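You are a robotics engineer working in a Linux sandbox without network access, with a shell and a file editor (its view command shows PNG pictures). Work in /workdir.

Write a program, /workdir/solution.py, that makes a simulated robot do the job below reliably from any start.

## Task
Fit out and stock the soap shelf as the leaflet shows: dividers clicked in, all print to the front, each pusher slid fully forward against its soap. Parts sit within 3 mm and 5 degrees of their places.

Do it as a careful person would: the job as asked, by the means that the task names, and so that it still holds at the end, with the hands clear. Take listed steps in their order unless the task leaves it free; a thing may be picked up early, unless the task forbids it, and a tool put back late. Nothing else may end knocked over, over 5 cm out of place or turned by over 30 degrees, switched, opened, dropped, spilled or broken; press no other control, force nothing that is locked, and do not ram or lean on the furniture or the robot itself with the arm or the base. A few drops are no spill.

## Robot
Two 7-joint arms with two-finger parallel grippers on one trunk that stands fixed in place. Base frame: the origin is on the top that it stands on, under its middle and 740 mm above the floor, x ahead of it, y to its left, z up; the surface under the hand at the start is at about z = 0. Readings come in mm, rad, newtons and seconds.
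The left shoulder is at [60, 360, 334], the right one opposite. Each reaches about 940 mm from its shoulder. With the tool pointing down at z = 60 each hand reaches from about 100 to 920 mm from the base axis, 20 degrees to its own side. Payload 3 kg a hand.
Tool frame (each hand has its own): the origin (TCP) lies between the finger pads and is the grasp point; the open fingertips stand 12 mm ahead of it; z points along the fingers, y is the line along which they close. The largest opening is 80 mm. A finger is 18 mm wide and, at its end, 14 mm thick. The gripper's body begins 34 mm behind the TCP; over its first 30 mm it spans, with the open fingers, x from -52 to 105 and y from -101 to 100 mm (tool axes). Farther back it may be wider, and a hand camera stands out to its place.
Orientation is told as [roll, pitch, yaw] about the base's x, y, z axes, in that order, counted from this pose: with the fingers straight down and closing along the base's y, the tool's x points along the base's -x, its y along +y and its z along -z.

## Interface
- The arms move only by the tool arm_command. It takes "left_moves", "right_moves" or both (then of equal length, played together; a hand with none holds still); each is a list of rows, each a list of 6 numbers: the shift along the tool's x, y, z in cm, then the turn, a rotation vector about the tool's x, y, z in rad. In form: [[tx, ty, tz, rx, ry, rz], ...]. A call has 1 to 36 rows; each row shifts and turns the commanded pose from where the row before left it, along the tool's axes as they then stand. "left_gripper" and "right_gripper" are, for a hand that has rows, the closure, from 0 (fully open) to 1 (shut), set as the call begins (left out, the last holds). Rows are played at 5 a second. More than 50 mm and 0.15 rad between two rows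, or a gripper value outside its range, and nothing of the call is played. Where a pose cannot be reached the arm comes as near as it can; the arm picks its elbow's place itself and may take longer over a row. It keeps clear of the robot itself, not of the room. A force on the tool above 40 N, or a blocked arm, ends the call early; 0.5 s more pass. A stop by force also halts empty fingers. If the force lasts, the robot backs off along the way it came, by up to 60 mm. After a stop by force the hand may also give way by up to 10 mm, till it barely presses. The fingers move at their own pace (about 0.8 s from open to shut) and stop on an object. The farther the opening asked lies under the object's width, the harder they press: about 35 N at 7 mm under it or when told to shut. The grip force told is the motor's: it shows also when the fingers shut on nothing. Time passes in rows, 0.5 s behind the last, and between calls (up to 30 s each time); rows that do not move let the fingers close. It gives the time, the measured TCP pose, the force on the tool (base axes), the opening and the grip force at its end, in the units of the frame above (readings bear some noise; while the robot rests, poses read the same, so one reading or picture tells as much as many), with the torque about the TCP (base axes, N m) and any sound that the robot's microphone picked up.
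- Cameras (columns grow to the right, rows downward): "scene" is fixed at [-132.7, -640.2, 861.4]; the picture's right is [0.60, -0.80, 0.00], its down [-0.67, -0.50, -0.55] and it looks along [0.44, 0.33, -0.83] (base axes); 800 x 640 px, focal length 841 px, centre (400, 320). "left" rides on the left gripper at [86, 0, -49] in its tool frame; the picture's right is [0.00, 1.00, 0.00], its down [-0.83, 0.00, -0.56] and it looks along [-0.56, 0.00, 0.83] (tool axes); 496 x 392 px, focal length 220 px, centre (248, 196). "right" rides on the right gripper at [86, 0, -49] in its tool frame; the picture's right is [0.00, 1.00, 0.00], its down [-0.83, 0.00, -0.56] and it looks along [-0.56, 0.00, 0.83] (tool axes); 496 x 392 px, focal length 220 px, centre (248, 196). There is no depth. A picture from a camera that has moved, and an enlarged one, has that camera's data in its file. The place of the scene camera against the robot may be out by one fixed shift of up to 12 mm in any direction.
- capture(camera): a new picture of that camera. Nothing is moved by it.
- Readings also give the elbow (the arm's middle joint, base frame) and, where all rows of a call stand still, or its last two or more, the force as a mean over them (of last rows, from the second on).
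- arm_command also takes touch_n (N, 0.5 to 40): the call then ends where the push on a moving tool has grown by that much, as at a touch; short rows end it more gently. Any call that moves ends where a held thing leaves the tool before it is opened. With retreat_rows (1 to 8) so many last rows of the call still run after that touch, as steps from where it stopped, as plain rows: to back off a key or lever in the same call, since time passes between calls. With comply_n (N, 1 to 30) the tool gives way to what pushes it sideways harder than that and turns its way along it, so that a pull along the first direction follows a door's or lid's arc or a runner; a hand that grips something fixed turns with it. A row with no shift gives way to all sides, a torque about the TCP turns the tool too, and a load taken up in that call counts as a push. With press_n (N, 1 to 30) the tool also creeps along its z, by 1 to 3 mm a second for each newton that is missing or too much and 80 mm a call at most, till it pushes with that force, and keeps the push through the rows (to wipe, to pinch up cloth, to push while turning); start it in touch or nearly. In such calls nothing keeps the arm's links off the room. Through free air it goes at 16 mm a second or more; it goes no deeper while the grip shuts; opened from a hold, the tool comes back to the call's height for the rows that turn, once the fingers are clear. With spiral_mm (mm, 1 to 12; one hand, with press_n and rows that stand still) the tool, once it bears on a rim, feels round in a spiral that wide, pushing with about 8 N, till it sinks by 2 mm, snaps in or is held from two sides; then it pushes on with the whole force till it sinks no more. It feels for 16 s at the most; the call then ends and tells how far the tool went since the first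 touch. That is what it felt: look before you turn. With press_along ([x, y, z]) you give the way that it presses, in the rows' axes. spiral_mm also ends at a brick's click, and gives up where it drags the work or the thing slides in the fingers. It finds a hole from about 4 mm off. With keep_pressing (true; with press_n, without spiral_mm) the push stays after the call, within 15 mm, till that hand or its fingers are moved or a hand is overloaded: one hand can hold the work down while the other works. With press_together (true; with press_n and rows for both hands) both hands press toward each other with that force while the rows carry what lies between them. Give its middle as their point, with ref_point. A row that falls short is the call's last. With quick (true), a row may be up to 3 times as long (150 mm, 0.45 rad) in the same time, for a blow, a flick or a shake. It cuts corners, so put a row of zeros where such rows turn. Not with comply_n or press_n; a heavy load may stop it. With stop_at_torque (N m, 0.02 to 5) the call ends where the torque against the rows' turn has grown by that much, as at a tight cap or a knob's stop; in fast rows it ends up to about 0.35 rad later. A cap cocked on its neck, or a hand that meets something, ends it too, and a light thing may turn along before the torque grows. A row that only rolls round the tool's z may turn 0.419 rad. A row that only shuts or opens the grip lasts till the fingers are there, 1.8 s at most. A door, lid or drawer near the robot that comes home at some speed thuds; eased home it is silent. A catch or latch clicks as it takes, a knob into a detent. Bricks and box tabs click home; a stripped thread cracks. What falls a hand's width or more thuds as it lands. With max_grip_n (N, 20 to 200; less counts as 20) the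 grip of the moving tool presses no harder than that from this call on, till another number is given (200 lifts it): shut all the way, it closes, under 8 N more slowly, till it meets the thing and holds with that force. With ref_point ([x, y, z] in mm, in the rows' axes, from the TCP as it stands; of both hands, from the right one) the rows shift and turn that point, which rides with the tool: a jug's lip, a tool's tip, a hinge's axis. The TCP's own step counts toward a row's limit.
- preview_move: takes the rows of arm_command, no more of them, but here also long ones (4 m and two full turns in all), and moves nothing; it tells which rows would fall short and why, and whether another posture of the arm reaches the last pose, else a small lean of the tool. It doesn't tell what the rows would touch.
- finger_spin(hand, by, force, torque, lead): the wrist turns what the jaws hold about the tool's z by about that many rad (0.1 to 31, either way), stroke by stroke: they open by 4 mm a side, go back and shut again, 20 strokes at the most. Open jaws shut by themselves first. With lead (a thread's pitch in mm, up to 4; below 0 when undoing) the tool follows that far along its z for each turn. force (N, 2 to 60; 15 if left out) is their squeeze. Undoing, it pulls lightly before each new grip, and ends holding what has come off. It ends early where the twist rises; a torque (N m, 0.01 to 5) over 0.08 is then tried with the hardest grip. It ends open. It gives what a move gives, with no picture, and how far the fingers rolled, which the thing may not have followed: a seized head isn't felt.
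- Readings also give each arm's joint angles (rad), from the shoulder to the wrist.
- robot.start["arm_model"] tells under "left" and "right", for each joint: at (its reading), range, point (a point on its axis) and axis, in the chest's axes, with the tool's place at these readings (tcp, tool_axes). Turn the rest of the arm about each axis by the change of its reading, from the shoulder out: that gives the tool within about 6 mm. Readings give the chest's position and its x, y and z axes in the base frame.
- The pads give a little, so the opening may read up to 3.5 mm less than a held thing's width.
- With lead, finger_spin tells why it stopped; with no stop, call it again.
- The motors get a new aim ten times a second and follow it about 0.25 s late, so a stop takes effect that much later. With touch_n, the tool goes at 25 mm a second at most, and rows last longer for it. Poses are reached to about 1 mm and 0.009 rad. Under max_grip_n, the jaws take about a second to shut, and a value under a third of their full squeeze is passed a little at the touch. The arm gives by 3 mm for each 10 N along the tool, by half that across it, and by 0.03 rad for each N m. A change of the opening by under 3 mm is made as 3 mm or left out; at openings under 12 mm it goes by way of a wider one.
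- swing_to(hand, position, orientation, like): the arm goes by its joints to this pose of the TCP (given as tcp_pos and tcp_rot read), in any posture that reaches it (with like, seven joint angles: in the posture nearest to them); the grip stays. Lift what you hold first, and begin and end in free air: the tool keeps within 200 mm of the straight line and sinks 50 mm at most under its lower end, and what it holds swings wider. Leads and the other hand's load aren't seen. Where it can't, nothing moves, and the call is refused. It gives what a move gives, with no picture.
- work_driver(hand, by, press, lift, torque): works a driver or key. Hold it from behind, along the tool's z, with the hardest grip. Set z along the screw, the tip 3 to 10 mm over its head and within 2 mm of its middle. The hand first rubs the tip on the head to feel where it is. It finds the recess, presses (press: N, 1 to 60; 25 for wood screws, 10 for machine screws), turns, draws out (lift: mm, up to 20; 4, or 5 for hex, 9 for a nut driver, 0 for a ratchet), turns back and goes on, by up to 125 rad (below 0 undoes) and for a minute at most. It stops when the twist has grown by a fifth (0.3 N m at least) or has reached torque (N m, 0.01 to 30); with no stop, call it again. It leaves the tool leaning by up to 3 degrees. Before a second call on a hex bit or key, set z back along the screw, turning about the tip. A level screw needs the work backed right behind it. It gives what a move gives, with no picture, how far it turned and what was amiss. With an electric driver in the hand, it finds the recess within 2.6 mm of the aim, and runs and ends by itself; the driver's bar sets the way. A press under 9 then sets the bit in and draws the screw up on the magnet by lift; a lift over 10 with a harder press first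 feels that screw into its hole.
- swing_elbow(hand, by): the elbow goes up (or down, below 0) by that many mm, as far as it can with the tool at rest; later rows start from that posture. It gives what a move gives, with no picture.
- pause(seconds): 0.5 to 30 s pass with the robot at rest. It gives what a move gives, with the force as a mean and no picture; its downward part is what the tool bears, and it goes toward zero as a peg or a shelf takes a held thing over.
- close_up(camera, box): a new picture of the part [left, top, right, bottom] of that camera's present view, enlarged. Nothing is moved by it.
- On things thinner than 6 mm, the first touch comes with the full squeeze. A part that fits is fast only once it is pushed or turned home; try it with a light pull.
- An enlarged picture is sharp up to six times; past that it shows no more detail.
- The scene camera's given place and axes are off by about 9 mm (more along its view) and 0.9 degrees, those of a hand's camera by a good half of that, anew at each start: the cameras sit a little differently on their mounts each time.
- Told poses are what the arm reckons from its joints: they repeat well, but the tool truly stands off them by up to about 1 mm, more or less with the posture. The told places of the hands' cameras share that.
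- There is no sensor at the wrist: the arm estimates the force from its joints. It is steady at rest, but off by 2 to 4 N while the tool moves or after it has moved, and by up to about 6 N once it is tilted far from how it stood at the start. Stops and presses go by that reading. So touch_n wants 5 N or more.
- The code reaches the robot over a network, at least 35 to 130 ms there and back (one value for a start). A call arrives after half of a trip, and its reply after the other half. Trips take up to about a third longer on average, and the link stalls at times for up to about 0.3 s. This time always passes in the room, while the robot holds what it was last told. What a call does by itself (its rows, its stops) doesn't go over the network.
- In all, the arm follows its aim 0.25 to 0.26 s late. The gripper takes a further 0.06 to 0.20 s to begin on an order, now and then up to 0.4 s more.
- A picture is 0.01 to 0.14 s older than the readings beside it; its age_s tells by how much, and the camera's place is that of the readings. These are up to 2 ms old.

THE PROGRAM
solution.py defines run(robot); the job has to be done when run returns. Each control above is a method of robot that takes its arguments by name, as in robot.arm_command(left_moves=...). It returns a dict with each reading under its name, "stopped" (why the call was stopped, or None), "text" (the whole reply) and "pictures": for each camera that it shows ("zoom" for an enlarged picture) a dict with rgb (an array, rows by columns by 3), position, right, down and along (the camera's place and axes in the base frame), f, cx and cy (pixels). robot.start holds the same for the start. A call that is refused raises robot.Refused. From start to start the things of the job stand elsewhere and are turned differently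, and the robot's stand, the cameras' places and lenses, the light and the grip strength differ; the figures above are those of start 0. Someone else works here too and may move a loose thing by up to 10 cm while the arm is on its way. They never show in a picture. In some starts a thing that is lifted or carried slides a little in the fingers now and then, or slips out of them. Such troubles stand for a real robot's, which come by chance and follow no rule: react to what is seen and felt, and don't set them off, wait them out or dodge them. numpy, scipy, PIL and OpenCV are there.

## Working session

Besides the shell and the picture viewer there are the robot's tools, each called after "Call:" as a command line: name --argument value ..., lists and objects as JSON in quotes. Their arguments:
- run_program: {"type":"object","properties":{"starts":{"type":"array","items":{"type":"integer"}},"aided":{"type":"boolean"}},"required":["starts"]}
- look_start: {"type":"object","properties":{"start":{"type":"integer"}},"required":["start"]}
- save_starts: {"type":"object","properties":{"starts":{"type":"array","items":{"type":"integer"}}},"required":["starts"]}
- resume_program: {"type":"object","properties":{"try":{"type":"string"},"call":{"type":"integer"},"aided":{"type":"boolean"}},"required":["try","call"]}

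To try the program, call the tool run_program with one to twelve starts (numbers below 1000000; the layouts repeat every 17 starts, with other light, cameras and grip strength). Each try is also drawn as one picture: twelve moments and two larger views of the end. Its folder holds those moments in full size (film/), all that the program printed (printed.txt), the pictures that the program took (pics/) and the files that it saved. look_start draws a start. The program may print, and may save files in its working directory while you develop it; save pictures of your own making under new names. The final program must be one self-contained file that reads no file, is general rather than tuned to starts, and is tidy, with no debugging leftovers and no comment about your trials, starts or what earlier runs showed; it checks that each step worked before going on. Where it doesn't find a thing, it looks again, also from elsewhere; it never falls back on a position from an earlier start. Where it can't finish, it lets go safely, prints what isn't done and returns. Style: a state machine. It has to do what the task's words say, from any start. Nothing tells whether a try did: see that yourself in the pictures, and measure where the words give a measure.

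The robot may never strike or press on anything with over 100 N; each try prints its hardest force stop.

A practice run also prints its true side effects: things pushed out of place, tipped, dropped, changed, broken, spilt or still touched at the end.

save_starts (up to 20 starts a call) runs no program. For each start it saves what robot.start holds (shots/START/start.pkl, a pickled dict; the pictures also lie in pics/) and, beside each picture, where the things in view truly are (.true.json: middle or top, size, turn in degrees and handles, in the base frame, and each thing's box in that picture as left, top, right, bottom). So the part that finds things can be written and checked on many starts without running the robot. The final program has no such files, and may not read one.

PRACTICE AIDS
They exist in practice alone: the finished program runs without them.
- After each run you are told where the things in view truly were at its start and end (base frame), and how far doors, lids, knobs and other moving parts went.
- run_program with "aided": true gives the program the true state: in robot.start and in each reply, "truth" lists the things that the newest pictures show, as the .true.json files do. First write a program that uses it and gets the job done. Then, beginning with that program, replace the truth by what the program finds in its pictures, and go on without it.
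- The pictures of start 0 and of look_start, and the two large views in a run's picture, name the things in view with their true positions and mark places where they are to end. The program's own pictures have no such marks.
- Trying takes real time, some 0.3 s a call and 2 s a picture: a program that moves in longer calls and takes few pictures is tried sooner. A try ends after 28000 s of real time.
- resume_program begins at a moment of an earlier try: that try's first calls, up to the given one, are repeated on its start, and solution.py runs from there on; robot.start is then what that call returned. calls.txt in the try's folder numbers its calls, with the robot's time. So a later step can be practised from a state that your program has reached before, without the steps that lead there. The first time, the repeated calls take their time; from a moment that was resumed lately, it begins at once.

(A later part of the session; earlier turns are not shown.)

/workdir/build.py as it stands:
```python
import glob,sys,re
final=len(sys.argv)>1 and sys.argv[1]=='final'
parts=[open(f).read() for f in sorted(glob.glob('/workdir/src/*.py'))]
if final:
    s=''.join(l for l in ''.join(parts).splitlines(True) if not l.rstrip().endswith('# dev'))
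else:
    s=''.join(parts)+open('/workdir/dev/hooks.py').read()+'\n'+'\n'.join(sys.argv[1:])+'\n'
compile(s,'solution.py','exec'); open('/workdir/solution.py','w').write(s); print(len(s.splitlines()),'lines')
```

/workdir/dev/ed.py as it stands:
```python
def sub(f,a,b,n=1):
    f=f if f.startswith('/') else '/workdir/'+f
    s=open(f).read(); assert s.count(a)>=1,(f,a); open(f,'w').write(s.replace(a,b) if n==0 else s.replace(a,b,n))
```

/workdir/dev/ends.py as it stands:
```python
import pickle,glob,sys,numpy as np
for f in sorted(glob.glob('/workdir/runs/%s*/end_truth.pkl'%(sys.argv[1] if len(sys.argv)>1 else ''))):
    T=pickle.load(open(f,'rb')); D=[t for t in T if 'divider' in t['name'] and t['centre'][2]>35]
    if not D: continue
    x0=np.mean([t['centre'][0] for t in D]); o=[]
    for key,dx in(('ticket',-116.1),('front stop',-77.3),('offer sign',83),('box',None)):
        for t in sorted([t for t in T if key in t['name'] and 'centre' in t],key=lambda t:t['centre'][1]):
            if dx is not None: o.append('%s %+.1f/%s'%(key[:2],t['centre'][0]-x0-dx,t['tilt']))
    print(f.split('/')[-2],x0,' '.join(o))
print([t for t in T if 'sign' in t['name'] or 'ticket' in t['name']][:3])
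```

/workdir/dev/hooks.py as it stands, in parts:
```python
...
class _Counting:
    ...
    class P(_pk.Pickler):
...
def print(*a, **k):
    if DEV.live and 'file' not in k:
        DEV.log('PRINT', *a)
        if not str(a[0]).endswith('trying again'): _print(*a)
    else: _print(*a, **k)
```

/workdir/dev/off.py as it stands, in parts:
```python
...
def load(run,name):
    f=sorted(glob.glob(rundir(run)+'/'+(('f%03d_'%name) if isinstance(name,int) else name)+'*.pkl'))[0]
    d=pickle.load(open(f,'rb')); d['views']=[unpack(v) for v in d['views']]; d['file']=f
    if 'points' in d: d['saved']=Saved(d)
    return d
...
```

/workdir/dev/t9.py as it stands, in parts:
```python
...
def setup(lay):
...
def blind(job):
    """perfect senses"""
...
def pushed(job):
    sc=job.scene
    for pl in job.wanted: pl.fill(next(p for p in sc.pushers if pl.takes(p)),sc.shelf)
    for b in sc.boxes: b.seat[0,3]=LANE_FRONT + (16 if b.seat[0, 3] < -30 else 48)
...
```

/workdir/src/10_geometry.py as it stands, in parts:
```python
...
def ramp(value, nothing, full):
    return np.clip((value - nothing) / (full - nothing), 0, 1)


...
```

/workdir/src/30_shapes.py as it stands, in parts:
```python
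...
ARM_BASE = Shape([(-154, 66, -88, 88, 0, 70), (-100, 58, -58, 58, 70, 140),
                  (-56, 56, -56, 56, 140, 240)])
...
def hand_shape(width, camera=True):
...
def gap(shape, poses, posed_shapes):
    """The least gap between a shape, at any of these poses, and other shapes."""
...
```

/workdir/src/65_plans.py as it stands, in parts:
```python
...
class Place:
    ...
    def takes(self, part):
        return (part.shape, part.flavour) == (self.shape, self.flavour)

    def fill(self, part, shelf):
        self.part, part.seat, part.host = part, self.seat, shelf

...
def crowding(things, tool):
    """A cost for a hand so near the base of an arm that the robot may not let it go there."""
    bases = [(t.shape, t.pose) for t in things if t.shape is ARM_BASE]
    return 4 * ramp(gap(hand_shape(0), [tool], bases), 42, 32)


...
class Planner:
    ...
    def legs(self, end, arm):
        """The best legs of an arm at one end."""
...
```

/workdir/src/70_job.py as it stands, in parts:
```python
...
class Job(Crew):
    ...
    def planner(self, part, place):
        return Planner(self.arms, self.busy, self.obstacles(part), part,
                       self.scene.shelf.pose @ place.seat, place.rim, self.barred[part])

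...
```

```bash
cd /workdir/dev && cat /tmp/t9a.txt /tmp/t9b.txt | grep -v '^ ' | tr '\n' ';'; cat > t41.py <<'EOF'
from t9 import *
job=setup(int(sys.argv[1])); blind(job); sc=job.scene
for step in job.steps[:4]:
    for pl in step: pl.fill(next(p for p in sc.parts if pl.takes(p) and p.host is not sc.shelf),sc.shelf)
job.wanted=job.steps[4]; pushed(job)
pl=job.steps[5][0]; pl.fill(next(p for p in sc.parts if pl.takes(p)),sc.shelf)
pl=job.steps[5][1]; part=next(p for p in sc.parts if pl.takes(p)); P=job.planner(part,pl)
bases=[(t.shape,t.pose) for t in P.things if t.shape is ARM_BASE]
for arm in job.arms:
    for c,leg in P.legs('give',arm)[:14]:
        tool=P.poses['give']@leg.grip.tool
        print(arm.side,leg.grip.label,'%.1f'%c,'leg %.1f'%leg.cost,'short',leg.short,'lift',round(leg.lift),'crowd %.1f'%crowding(P.things,tool),'gap %.1f'%gap(hand_shape(0),[tool],bases),tool[:3,3].round(1), tool[:3,0].round(2))
EOF
python3 t41.py 4; grep -n 'refus\|body' ../runs/031_start4/log.txt | head -5 | cut -c1-200; grep -n 'PROBE\|preview' ../runs/031_start4/log.txt | cut -c1-220 | head -20
```

```text
4 113s hops 162 ;6 133s hops 218 ;0 40s hops 121 ;2 40s hops 119 ;3 40s hops 123 ;5 47s hops 117 ;9 64s hops 101 ;16 43s hops 125 ;10 35s hops 132 ;13 36s hops 114 ;14 41s hops 115 ;15 17s hops 103 ;11 42s hops 125 ;left Z/y o5 l0 a0 11.2 leg 9.2 short 6 lift 61 crowd 4.0 gap 23.5 [ 183.9 -266.    52. ] [1. 0. 0.]
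left Z/y o4 l0 a0 11.5 leg 9.0 short 5 lift 61 crowd 4.0 gap 23.5 [ 183.9 -266.    53. ] [1. 0. 0.]
left Z/y o5 l0 a6 12.2 leg 9.2 short 6 lift 61 crowd 4.0 gap 27.5 [ 189.9 -266.    52. ] [1. 0. 0.]
left Z/y o5 l0 a-6 12.2 leg 9.2 short 6 lift 61 crowd 4.0 gap 20.6 [ 177.9 -266.    52. ] [1. 0. 0.]
left Z/y o4 l0 a6 12.5 leg 9.0 short 5 lift 61 crowd 4.0 gap 27.5 [ 189.9 -266.    53. ] [1. 0. 0.]
left Z/y o4 l0 a-6 12.5 leg 9.0 short 5 lift 61 crowd 4.0 gap 20.6 [ 177.9 -266.    53. ] [1. 0. 0.]
4:straight left hand would fall short: row 3 (row 3: the arm would meet the robot's body; short by 20.0 mm and 0.0 rad; no clear posture reaches the last pose from here; it does with the tool turned b
9:shift 0 10 left hand would fall short: row 4 (row 4: the arm would meet the robot's body; short by 16.0 mm and 0.0 rad; no clear posture reac
10:shift 0 20 left hand would fall short: row 4 (row 4: the arm would meet the robot's body; short by 7.0 mm and 0.0 rad; no clear posture reach
12:shift 0 -20 left hand would fall short: row 2, 3, 4 (row 2: the arm would meet the robot's body; short by 7.0 mm and 0.0 rad; no clear posture
14:turn 0 -0.1 left hand would fall short: row 4 (row 4: the arm would meet the robot's body; short by 8.0 mm and 0.0 rad; no clear posture reach
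```

```bash
cd /workdir/dev && python3 - <<'EOF'
from ed import sub
sub('src/65_plans.py', 'return 4 * ramp(gap(hand_shape(0), [tool], bases), 42, 32)', 'return 8 * ramp(gap(hand_shape(0), [tool], bases), 42, 20)')
EOF
python3 t41.py 4 | head -2; cat /tmp/t9a.txt | grep -v '^ ' | tr '\n' ';'; grep -c FAIL /tmp/t9a.txt /tmp/t9b.txt; cd ..; python3 build.py; cat dev/brief.sh
```

```text
left Z/y o5 l0 a6 13.5 leg 10.5 short 6 lift 61 crowd 5.3 gap 27.5 [ 189.9 -266.    52. ] [1. 0. 0.]
left Z/y o4 l0 a6 13.7 leg 10.2 short 5 lift 61 crowd 5.3 gap 27.5 [ 189.9 -266.    53. ] [1. 0. 0.]
4 113s hops 162 ;6 133s hops 218 ;0 40s hops 121 ;2 40s hops 119 ;3 40s hops 123 ;/tmp/t9a.txt:0
/tmp/t9b.txt:0
2675 lines
#!/bin/bash
# brief.sh RUNPREFIX
for d in /workdir/runs/$1*; do echo "## $(basename $d) $(grep '^==' $d/log.txt | tail -1 | cut -c3-) refused $(grep -c '^refused' $d/log.txt) handovers $(grep -c '^== hand_over' $d/log.txt)"
grep -E "TROUBLE|STUCK|SLID|VERDICT|PRINT Not|^== show" $d/log.txt | cut -c1-${2:-260} | uniq -c | sed 's/^ *1 /  /' | head -${3:-14}; done
```

Call:
run_program --starts '[4,6,9,5,7,12]' --aided true

```text
start 4: the program ran to its end; ended at 1931 s after 1187 calls; force stops 0; side effects: none; picture: runs/038_start4/film.png
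truly, at the start (base frame, mm): front stop middle [273.0, -568.0, 27.0], turned -94.0 degrees; rose soap ticket middle [193.0, -563.0, 21.0], turned -94.0 degrees; rose soap box middle [94.0, -22.0, 44.0], turned -69.0 degrees; rose soap box middle [448.0, -151.0, 44.0], turned 131.0 degrees; front stop middle [313.0, -571.0, 27.0], turned -94.0 degrees; lemon soap ticket middle [233.0, -566.0, 21.0], turned -94.0 degrees; lemon soap box middle [282.0, 248.0, 44.0], turned 13.0 degrees; front stop middle [353.0, -574.0, 27.0], turned -94.0 degrees; ocean soap ticket middle [153.0, -560.0, 21.0], turned -94.0 degrees; ocean soap box middle [410.0, 244.0, 44.0], turned 101.0 degrees; offer sign middle [423.0, 81.0, 82.0], turned -97.0 degrees; divider middle [343.0, -366.0, 30.0], turned -99.0 degrees; divider middle [338.0, -401.0, 30.0], turned -99.0 degrees; divider middle [332.0, -437.0, 30.0], turned -99.0 degrees; divider middle [327.0, -472.0, 30.0], turned -99.0 degrees; leaflet middle [600.0, -186.0, 133.0], turned -93.0 degrees
truly, at the end (base frame, mm): front stop middle [223.0, -200.0, 35.0], turned -90.0 degrees; rose soap ticket middle [184.0, -135.0, 29.0], turned -90.0 degrees; rose soap box middle [276.0, -134.0, 60.0], turned -90.0 degrees; rose soap box middle [244.0, -133.0, 60.0], turned -90.0 degrees; front stop middle [224.0, -266.0, 35.0], turned -90.0 degrees; lemon soap ticket middle [185.0, -200.0, 29.0], turned -90.0 degrees; lemon soap box middle [244.0, -201.0, 60.0], turned -90.0 degrees; lemon soap box middle [276.0, -198.0, 60.0], turned -90.0 degrees; front stop middle [223.0, -135.0, 35.0], turned -90.0 degrees; ocean soap ticket middle [184.0, -266.0, 29.0], turned -90.0 degrees; ocean soap box middle [276.0, -266.0, 60.0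], turned -90.0 degrees; ocean soap box middle [244.0, -267.0, 60.0], turned -90.0 degrees; offer sign middle [385.0, -200.0, 90.0], turned -90.0 degrees; divider middle [300.0, -167.0, 38.0], turned -90.0 degrees; divider middle [300.0, -101.0, 38.0], turned -90.0 degrees; divider middle [300.0, -299.0, 38.0], turned -90.0 degrees
truly, parts that move: right pusher slides from 0 (shut) to 118 (open) mm: -0 at the start, -0 to -0 on the way, 0 at the end; middle pusher slides from 0 (shut) to 118 (open) mm: 0 at the start, 0 to 0 on the way, 0 at the end; left pusher slides from 0 (shut) to 118 (open) mm: 0 at the start, 0 to 0 on the way, 0 at the end
The shelf is fitted out and stocked.

start 6: the program ran to its end; ended at 1992 s after 1310 calls; force stops 0; side effects: none; picture: runs/038_start6/film.png
truly, at the start (base frame, mm): front stop middle [258.0, -587.0, 27.0], turned -77.0 degrees; rose soap ticket middle [180.0, -604.0, 21.0], turned -77.0 degrees; rose soap box middle [319.0, 261.0, 44.0], turned -134.0 degrees; front stop middle [297.0, -578.0, 27.0], turned -77.0 degrees; lemon soap ticket middle [219.0, -595.0, 21.0], turned -77.0 degrees; lemon soap box middle [484.0, -8.0, 44.0], turned -103.0 degrees; front stop middle [336.0, -569.0, 27.0], turned -77.0 degrees; ocean soap ticket middle [141.0, -613.0, 21.0], turned -77.0 degrees; ocean soap box middle [92.0, 29.0, 44.0], turned -53.0 degrees; ocean soap box middle [80.0, 129.0, 44.0], turned -92.0 degrees; offer sign middle [376.0, 111.0, 82.0], turned -85.0 degrees; divider middle [309.0, -376.0, 30.0], turned -91.0 degrees; divider middle [309.0, -412.0, 30.0], turned -91.0 degrees; divider middle [309.0, -448.0, 30.0], turned -91.0 degrees; divider middle [308.0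, -484.0, 30.0], turned -91.0 degrees; divider holder middle [309.0, -430.0, 6.0], turned -91.0 degrees
truly, at the end (base frame, mm): front stop middle [223.0, -200.0, 35.0], turned -90.0 degrees; rose soap ticket middle [185.0, -133.0, 29.0], turned -90.0 degrees; rose soap box middle [276.0, -134.0, 60.0], turned -90.0 degrees; rose soap box middle [244.0, -133.0, 60.0], turned -90.0 degrees; front stop middle [222.0, -266.0, 35.0], turned -90.0 degrees; lemon soap ticket middle [183.0, -200.0, 29.0], turned -90.0 degrees; lemon soap box middle [276.0, -201.0, 60.0], turned -90.0 degrees; lemon soap box middle [244.0, -201.0, 60.0], turned -90.0 degrees; front stop middle [223.0, -134.0, 35.0], turned -90.0 degrees; ocean soap ticket middle [184.0, -267.0, 29.0], turned -90.0 degrees; ocean soap box middle [276.0, -266.0, 60.0], turned -90.0 degrees; ocean soap box middle [244.0, -268.0, 60.0], turned -90.0 degrees; offer sign middle [385.0, -200.0, 90.0], turned -90.0 degrees; divider middle [300.0, -101.0, 38.0], turned -90.0 degrees; divider middle [300.0, -167.0, 38.0], turned -90.0 degrees; divider middle [300.0, -299.0, 38.0], turned -90.0 degrees
truly, parts that move: right pusher slides from 0 (shut) to 118 (open) mm: 0 at the start, 0 to 0 on the way, 0 at the end; left pusher slides from 0 (shut) to 118 (open) mm: 0 at the start, 0 to 0 on the way, 0 at the end
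The shelf is fitted out and stocked.

start 9: the program ran to its end; ended at 1533 s after 1062 calls; force stops 0; side effects: none; picture: runs/038_start9/film.png
truly, at the start (base frame, mm): front stop middle [280.0, -240.0, 27.0], turned -80.0 degrees; rose soap ticket middle [202.0, -254.0, 21.0], turned -80.0 degrees; rose soap box middle [308.0, 506.0, 44.0], turned 52.0 degrees; rose soap box middle [421.0, 637.0, 44.0], turned 46.0 degrees; front stop middle [320.0, -234.0, 27.0], turned -80.0 degrees; lemon soap ticket middle [241.0, -247.0, 21.0], turned -80.0 degrees; lemon soap box middle [234.0, 353.0, 44.0], turned 85.0 degrees; lemon soap box middle [353.0, 316.0, 44.0], turned -43.0 degrees; front stop middle [359.0, -227.0, 27.0], turned -80.0 degrees; ocean soap ticket middle [162.0, -260.0, 21.0], turned -80.0 degrees; ocean soap box middle [601.0, 336.0, 44.0], turned -172.0 degrees; ocean soap box middle [306.0, 419.0, 44.0], turned -126.0 degrees; offer sign middle [449.0, 394.0, 82.0], turned -82.0 degrees; divider middle [352.0, -17.0, 30.0], turned -96.0 degrees; divider middle [348.0, -53.0, 30.0], turned -96.0 degrees; divider middle [345.0, -89.0, 30.0], turned -96.0 degrees
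truly, at the end (base frame, mm): front stop middle [273.0, 151.0, 35.0], turned -90.0 degrees; rose soap ticket middle [233.0, 217.0, 29.0], turned -90.0 degrees; rose soap box middle [326.0, 218.0, 60.0], turned -90.0 degrees; rose soap box middle [294.0, 217.0, 60.0], turned -90.0 degrees; front stop middle [273.0, 85.0, 35.0], turned -90.0 degrees; lemon soap ticket middle [234.0, 151.0, 29.0], turned -90.0 degrees; lemon soap box middle [326.0, 151.0, 60.0], turned -90.0 degrees; lemon soap box middle [294.0, 150.0, 60.0], turned -90.0 degrees; front stop middle [274.0, 217.0, 35.0], turned -90.0 degrees; ocean soap ticket middle [234.0, 84.0, 29.0], turned -90.0 degrees; ocean soap box middle [326.0, 84.0, 60.0], turned -90.0 degrees; ocean soap box middle [294.0, 85.0, 60.0], turned -90.0 degrees; offer sign middle [434.0, 151.0, 90.0], turned -90.0 degrees; divider middle [350.0, 51.0, 38.0], turned -90.0 degrees; divider middle [350.0, 117.0, 38.0], turned -90.0 degrees; divider middle [350.0, 183.0, 38.0], turned -90.0 degrees
The shelf is fitted out and stocked.

start 5: the program ran to its end; ended at 1262 s after 843 calls; force stops 0; side effects: none; picture: runs/038_start5/film.png
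truly, at the start (base frame, mm): front stop middle [333.0, -230.0, 27.0], turned -91.0 degrees; rose soap ticket middle [253.0, -229.0, 21.0], turned -91.0 degrees; rose soap box middle [454.0, 627.0, 44.0], turned 131.0 degrees; rose soap box middle [243.0, 320.0, 44.0], turned 17.0 degrees; front stop middle [373.0, -230.0, 27.0], turned -91.0 degrees; lemon soap ticket middle [293.0, -230.0, 21.0], turned -91.0 degrees; lemon soap box middle [404.0, 426.0, 44.0], turned 150.0 degrees; lemon soap box middle [294.0, 432.0, 44.0], turned -122.0 degrees; front stop middle [413.0, -231.0, 27.0], turned -91.0 degrees; ocean soap ticket middle [213.0, -229.0, 21.0], turned -91.0 degrees; ocean soap box middle [216.0, 405.0, 44.0], turned -9.0 degrees; ocean soap box middle [319.0, 545.0, 44.0], turned 104.0 degrees; offer sign middle [551.0, 408.0, 82.0], turned -83.0 degrees; divider middle [351.0, -19.0, 30.0], turned -83.0 degrees; divider middle [355.0, -55.0, 30.0], turned -83.0 degrees; divider middle [359.0, -91.0, 30.0], turned -83.0 degrees
truly, at the end (base frame, mm): rose soap ticket middle [248.0, 215.0, 29.0], turned -96.0 degrees; rose soap box middle [325.0, 216.0, 60.0], turned -90.0 degrees; rose soap box middle [293.0, 214.0, 60.0], turned -90.0 degrees; front stop middle [272.0, 216.0, 35.0], turned -90.0 degrees; lemon soap ticket middle [293.0, -230.0, 21.0], turned -91.0 degrees; lemon soap box middle [293.0, 149.0, 60.0], turned -90.0 degrees; lemon soap box middle [325.0, 150.0, 60.0], turned -90.0 degrees; ocean soap ticket middle [232.0, 84.0, 28.0], turned -90.0 degrees; ocean soap box middle [325.0, 83.0, 60.0], turned -90.0 degrees; ocean soap box middle [293.0, 84.0, 60.0], turned -90.0 degrees; offer sign middle [551.0, 408.0, 82.0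], turned -83.0 degrees; divider middle [349.0, 51.0, 38.0], turned -90.0 degrees; divider middle [349.0, 117.0, 38.0], turned -90.0 degrees; divider middle [349.0, 183.0, 38.0], turned -90.0 degrees; divider middle [349.0, 249.0, 38.0], turned -90.0 degrees
no grip serves for the rose ticket
Not done: rose ticket, lemon ticket, sign

start 7: the program ran to its end; ended at 1517 s after 1040 calls; force stops 0; side effects: none; picture: runs/038_start7/film.png
truly, at the start (base frame, mm): front stop middle [278.0, -553.0, 27.0], turned -97.0 degrees; rose soap ticket middle [199.0, -543.0, 21.0], turned -97.0 degrees; rose soap box middle [144.0, 23.0, 44.0], turned 22.0 degrees; rose soap box middle [200.0, 261.0, 44.0], turned -11.0 degrees; front stop middle [318.0, -558.0, 27.0], turned -97.0 degrees; lemon soap ticket middle [239.0, -548.0, 21.0], turned -97.0 degrees; lemon soap box middle [470.0, 63.0, 44.0], turned -62.0 degrees; front stop middle [358.0, -563.0, 27.0], turned -97.0 degrees; ocean soap ticket middle [159.0, -538.0, 21.0], turned -97.0 degrees; ocean soap box middle [156.0, -52.0, 44.0], turned 146.0 degrees; ocean soap box middle [159.0, 126.0, 44.0], turned -42.0 degrees; offer sign middle [385.0, 199.0, 82.0], turned -102.0 degrees; divider middle [368.0, -336.0, 30.0], turned -86.0 degrees; divider middle [370.0, -372.0, 30.0], turned -86.0 degrees; divider middle [372.0, -408.0, 30.0], turned -86.0 degrees; divider middle [374.0, -444.0, 30.0], turned -86.0 degrees
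truly, at the end (base frame, mm): front stop middle [273.0, -216.0, 35.0], turned -90.0 degrees; rose soap ticket middle [235.0, -83.0, 29.0], turned -90.0 degrees; rose soap box middle [326.0, -84.0, 60.0], turned -90.0 degrees; rose soap box middle [294.0, -83.0, 60.0], turned -90.0 degrees; front stop middle [273.0, -84.0, 35.0], turned -90.0 degrees; lemon soap ticket middle [234.0, -150.0, 29.0], turned -90.0 degrees; lemon soap box middle [294.0, -149.0, 60.0], turned -90.0 degrees; lemon soap box middle [326.0, -150.0, 60.0], turned -90.0 degrees; front stop middle [273.0, -150.0, 35.0], turned -90.0 degrees; ocean soap ticket middle [233.0, -217.0, 29.0], turned -90.0 degrees; ocean soap box middle [326.0, -215.0, 60.0], turned -90.0 degrees; ocean soap box middle [294.0, -216.0, 60.0], turned -90.0 degrees; offer sign middle [433.0, -150.0, 90.0], turned -90.0 degrees; divider middle [350.0, -249.0, 38.0], turned -90.0 degrees; divider middle [350.0, -183.0, 38.0], turned -90.0 degrees; divider middle [350.0, -117.0, 38.0], turned -90.0 degrees
truly, parts that move: right pusher slides from 0 (shut) to 118 (open) mm: 0 at the start, 0 to 0 on the way, 0 at the end; middle pusher slides from 0 (shut) to 118 (open) mm: 0 at the start, 0 to 0 on the way, 0 at the end; left pusher slides from 0 (shut) to 118 (open) mm: 0 at the start, 0 to 0 on the way, 0 at the end
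The shelf is fitted out and stocked.

start 12: the program ran to its end; ended at 1265 s after 949 calls; force stops 0; side effects: none; picture: runs/038_start12/film.png
truly, at the start (base frame, mm): front stop middle [320.0, -568.0, 27.0], turned -103.0 degrees; rose soap ticket middle [242.0, -550.0, 21.0], turned -103.0 degrees; rose soap box middle [567.0, 177.0, 44.0], turned 30.0 degrees; rose soap box middle [279.0, 89.0, 44.0], turned 62.0 degrees; front stop middle [359.0, -577.0, 27.0], turned -103.0 degrees; lemon soap ticket middle [281.0, -559.0, 21.0], turned -103.0 degrees; lemon soap box middle [113.0, 177.0, 44.0], turned -11.0 degrees; lemon soap box middle [482.0, 75.0, 44.0], turned 3.0 degrees; front stop middle [398.0, -586.0, 27.0], turned -103.0 degrees; ocean soap ticket middle [203.0, -541.0, 21.0], turned -103.0 degrees; ocean soap box middle [291.0, 342.0, 44.0], turned -10.0 degrees; ocean soap box middle [197.0, 7.0, 44.0], turned -18.0 degrees; offer sign middle [429.0, 172.0, 82.0], turned -91.0 degrees; divider middle [292.0, -318.0, 30.0], turned -102.0 degrees; divider middle [284.0, -353.0, 30.0], turned -102.0 degrees; divider middle [276.0, -388.0, 30.0], turned -102.0 degrees
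truly, at the end (base frame, mm): front stop middle [272.0, -84.0, 35.0], turned -89.0 degrees; rose soap ticket middle [234.0, -84.0, 29.0], turned -90.0 degrees; rose soap box middle [294.0, -84.0, 60.0], turned -90.0 degrees; rose soap box middle [326.0, -84.0, 60.0], turned -90.0 degrees; front stop middle [271.0, -150.0, 35.0], turned -90.0 degrees; lemon soap ticket middle [235.0, -149.0, 29.0], turned -90.0 degrees; lemon soap box middle [326.0, -150.0, 60.0], turned -90.0 degrees; lemon soap box middle [294.0, -150.0, 60.0], turned -90.0 degrees; front stop middle [273.0, -216.0, 35.0], turned -90.0 degrees; ocean soap ticket middle [235.0, -216.0, 29.0], turned -90.0 degrees; ocean soap box middle [294.0, -216.0, 60.0], turned -90.0 degrees; ocean soap box middle [326.0, -216.0, 60.0], turned -90.0 degrees; offer sign middle [434.0, -150.0, 90.0], turned -90.0 degrees; divider middle [350.0, -183.0, 38.0], turned -90.0 degrees; divider middle [350.0, -117.0, 38.0], turned -90.0 degrees; divider middle [350.0, -51.0, 38.0], turned -90.0 degrees
truly, parts that move: right pusher slides from 0 (shut) to 118 (open) mm: 0 at the start, 0 to 58 on the way, 58 at the end; middle pusher slides from 0 (shut) to 118 (open) mm: 0 at the start, 0 to 58 on the way, 58 at the end; left pusher slides from 0 (shut) to 118 (open) mm: 0 at the start, 0 to 58 on the way, 58 at the end
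The shelf is fitted out and stocked.
```

```bash
cd /workdir; bash dev/brief.sh 038 200; python3 dev/ends.py 038 | head -6 | cut -c1-150; python3 - <<'EOF'
import pickle,glob
for f in sorted(glob.glob('/workdir/runs/038*/end_truth.pkl')):
    print(f.split('/')[-2],[(t['name'],t.get('centre'),{k:v for k,v in t.items() if 'slid' in k or 'joint' in k or 'pos' in k}) for t in pickle.load(open(f,'rb')) if 'pusher' in t['name'] and 'shelf' not in t['name']])
EOF
grep 'pusher left' runs/038_start4/log.txt
```

```text
## 038_start12  finish  call 943 t=1258 real=660 refused 44 handovers 2
  VERDICT ['divider ?', 'front stop [-1.8  0.4  0. ] tilt 5 yaw -0']
## 038_start4  finish  call 1181 t=1921 real=1075 refused 17 handovers 14
  TROUBLE the ocean ticket is not where it was
     SLID
  TROUBLE the shelf is not where it was
  VERDICT ['divider ?']
## 038_start5  finish  call 837 t=1238 real=639 refused 5 handovers 0
  TROUBLE the divider has slipped out of the left hand
  TROUBLE the rose soap has slipped out of the left hand
  TROUBLE the ocean ticket does not stand in its place
     SLID
  TROUBLE the rose ticket does not stand in its place
  STUCK no grip serves for the rose ticket
  PRINT Not done: rose ticket, lemon ticket, sign
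  VERDICT ['front stop ?', 'front stop ?', 'rose ticket [14.2  0.2  0.5] tilt 79 yaw -6', 'ocean ticket [-1.9  1.2 -0.5] tilt 8 yaw -0', 'lemon ticket ?', 'sign ?']
## 038_start6  finish  call 1304 t=1982 real=1058 refused 60 handovers 7
     SLID
      2 TROUBLE the rose soap has slipped out of the right hand
     SLID
  TROUBLE the ocean soap has slipped out of the left hand
     SLID
      2 TROUBLE the sign is not where it was
  VERDICT ['divider ?', 'front stop [-1.2  0.5  0. ] tilt 4 yaw 0']
## 038_start7  finish  call 1034 t=1507 real=800 refused 23 handovers 8
      3    SLID
  VERDICT ['divider ?', 'rose ticket [1.3 0.2 0.5] tilt 4 yaw -0']
## 038_start9  finish  call 1058 t=1527 real=790 refused 43 handovers 4
  TROUBLE the ocean ticket has slipped out of the left hand
  == show  call 767 t=1163 real=593
  TROUBLE the sign is not where it was
  VERDICT ['divider ?']
038_start12 350.0 ti +1.1/3 ti +1.1/3 ti +0.1/0 fr +0.3/0 fr -1.7/5 fr -0.7/2 of +1.0/1
038_start4 300.0 ti +0.1/0 ti +1.1/0 ti +0.1/0 fr +1.3/0 fr +0.3/0 fr +0.3/0 of +2.0/1
038_start5 349.0 ti +60.1/0 ti -0.9/8 ti +15.1/79 fr +0.3/0 of +119.0/1
038_start6 300.0 ti +0.1/0 ti -0.9/2 ti +1.1/0 fr -0.7/4 fr +0.3/0 fr +0.3/0 of +2.0/1
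038_start7 350.0 ti -0.9/0 ti +0.1/0 ti +1.1/4 fr +0.3/0 fr +0.3/0 fr +0.3/0 of +0.0/0
038_start9 350.0 ti +0.1/0 ti +0.1/0 ti -0.9/0 fr +0.3/0 fr +0.3/0 fr +1.3/3 of +1.0/1
038_start12 []
038_start4 []
038_start5 []
038_start6 []
038_start7 []
038_start9 []
   pusher left 0.21427935939895448
   pusher left 0.04597383804866695
   pusher left 0.10080404151734612
```

View /workdir/runs/038_start4/film.png

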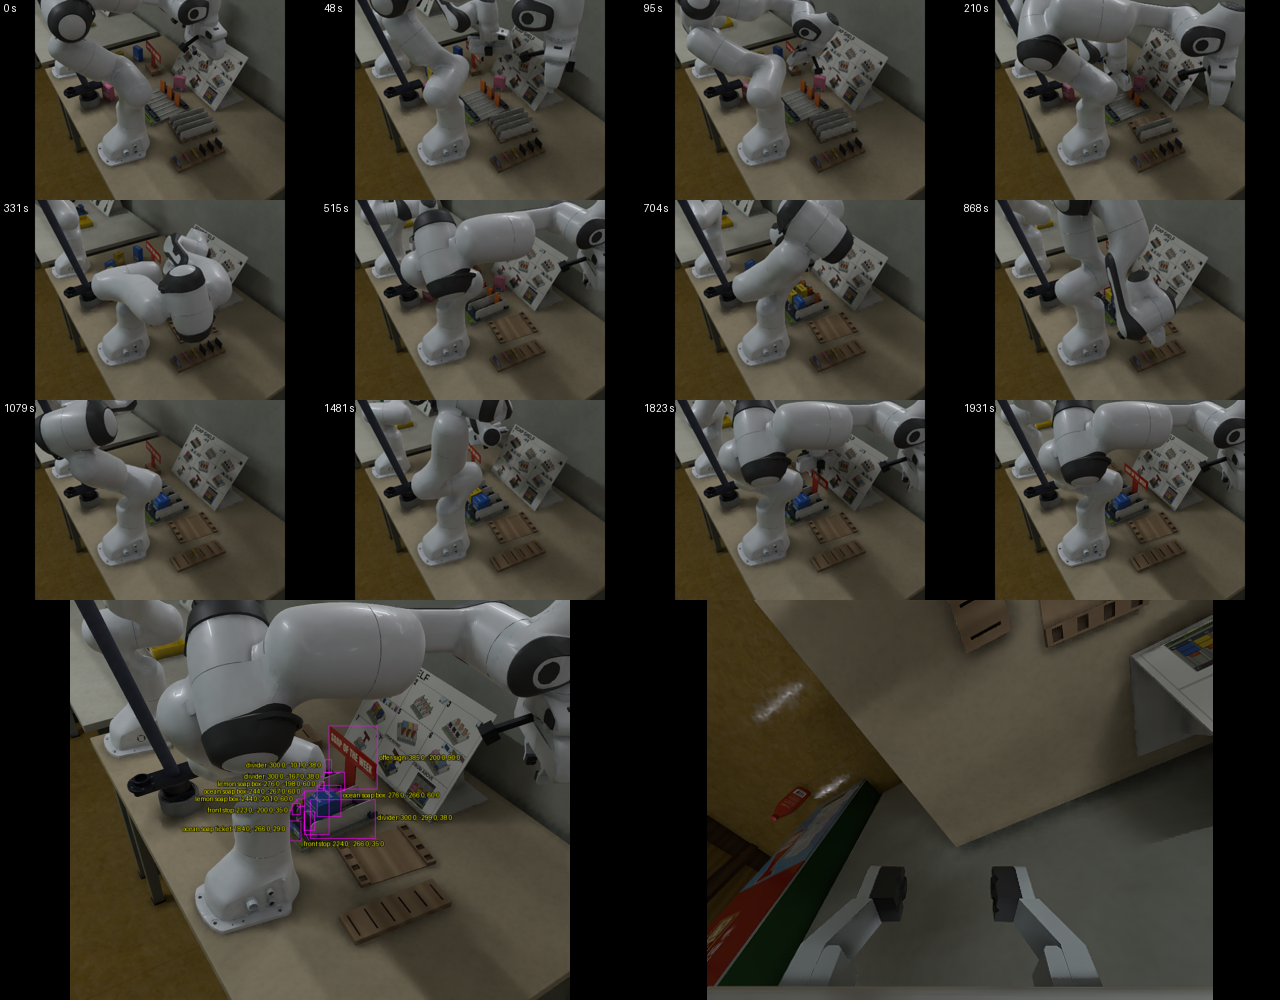

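```bash
cd /workdir; ls; wc -l src/*.py; ls runs | tail -20; cat dev/brief.sh
```

```text
build.py
c1.py
c2.py
c3.py
c4.py
dev
e1.py
e2.py
e3.py
k1.py
k2.py
kin.py
lib0.py
m1.py
m2.py
met.py
mont.py
pics
runs
shots
solution.py
src
start0
v
    18 src/00_head.py
   128 src/10_geometry.py
   119 src/20_chain.py
   232 src/30_shapes.py
   410 src/40_vision.py
   129 src/45_fallen.py
   293 src/50_arms.py
   286 src/60_scene.py
   268 src/65_plans.py
   111 src/68_crew.py
   544 src/70_job.py
     5 src/90_run.py
  2543 total
029_start4
030_start13
030_start16
030_start3
030_start4
030_start6
030_start9
031_start4
032_start16
033_start16
034_start16
035_start16
036_start16
037_start16
038_start12
038_start4
038_start5
038_start6
038_start7
038_start9
#!/bin/bash
# brief.sh RUNPREFIX
for d in /workdir/runs/$1*; do echo "## $(basename $d) $(grep '^==' $d/log.txt | tail -1 | cut -c3-) refused $(grep -c '^refused' $d/log.txt) handovers $(grep -c '^== hand_over' $d/log.txt)"
grep -E "TROUBLE|STUCK|SLID|VERDICT|PRINT Not|^== show" $d/log.txt | cut -c1-${2:-260} | uniq -c | sed 's/^ *1 /  /' | head -${3:-14}; done
```

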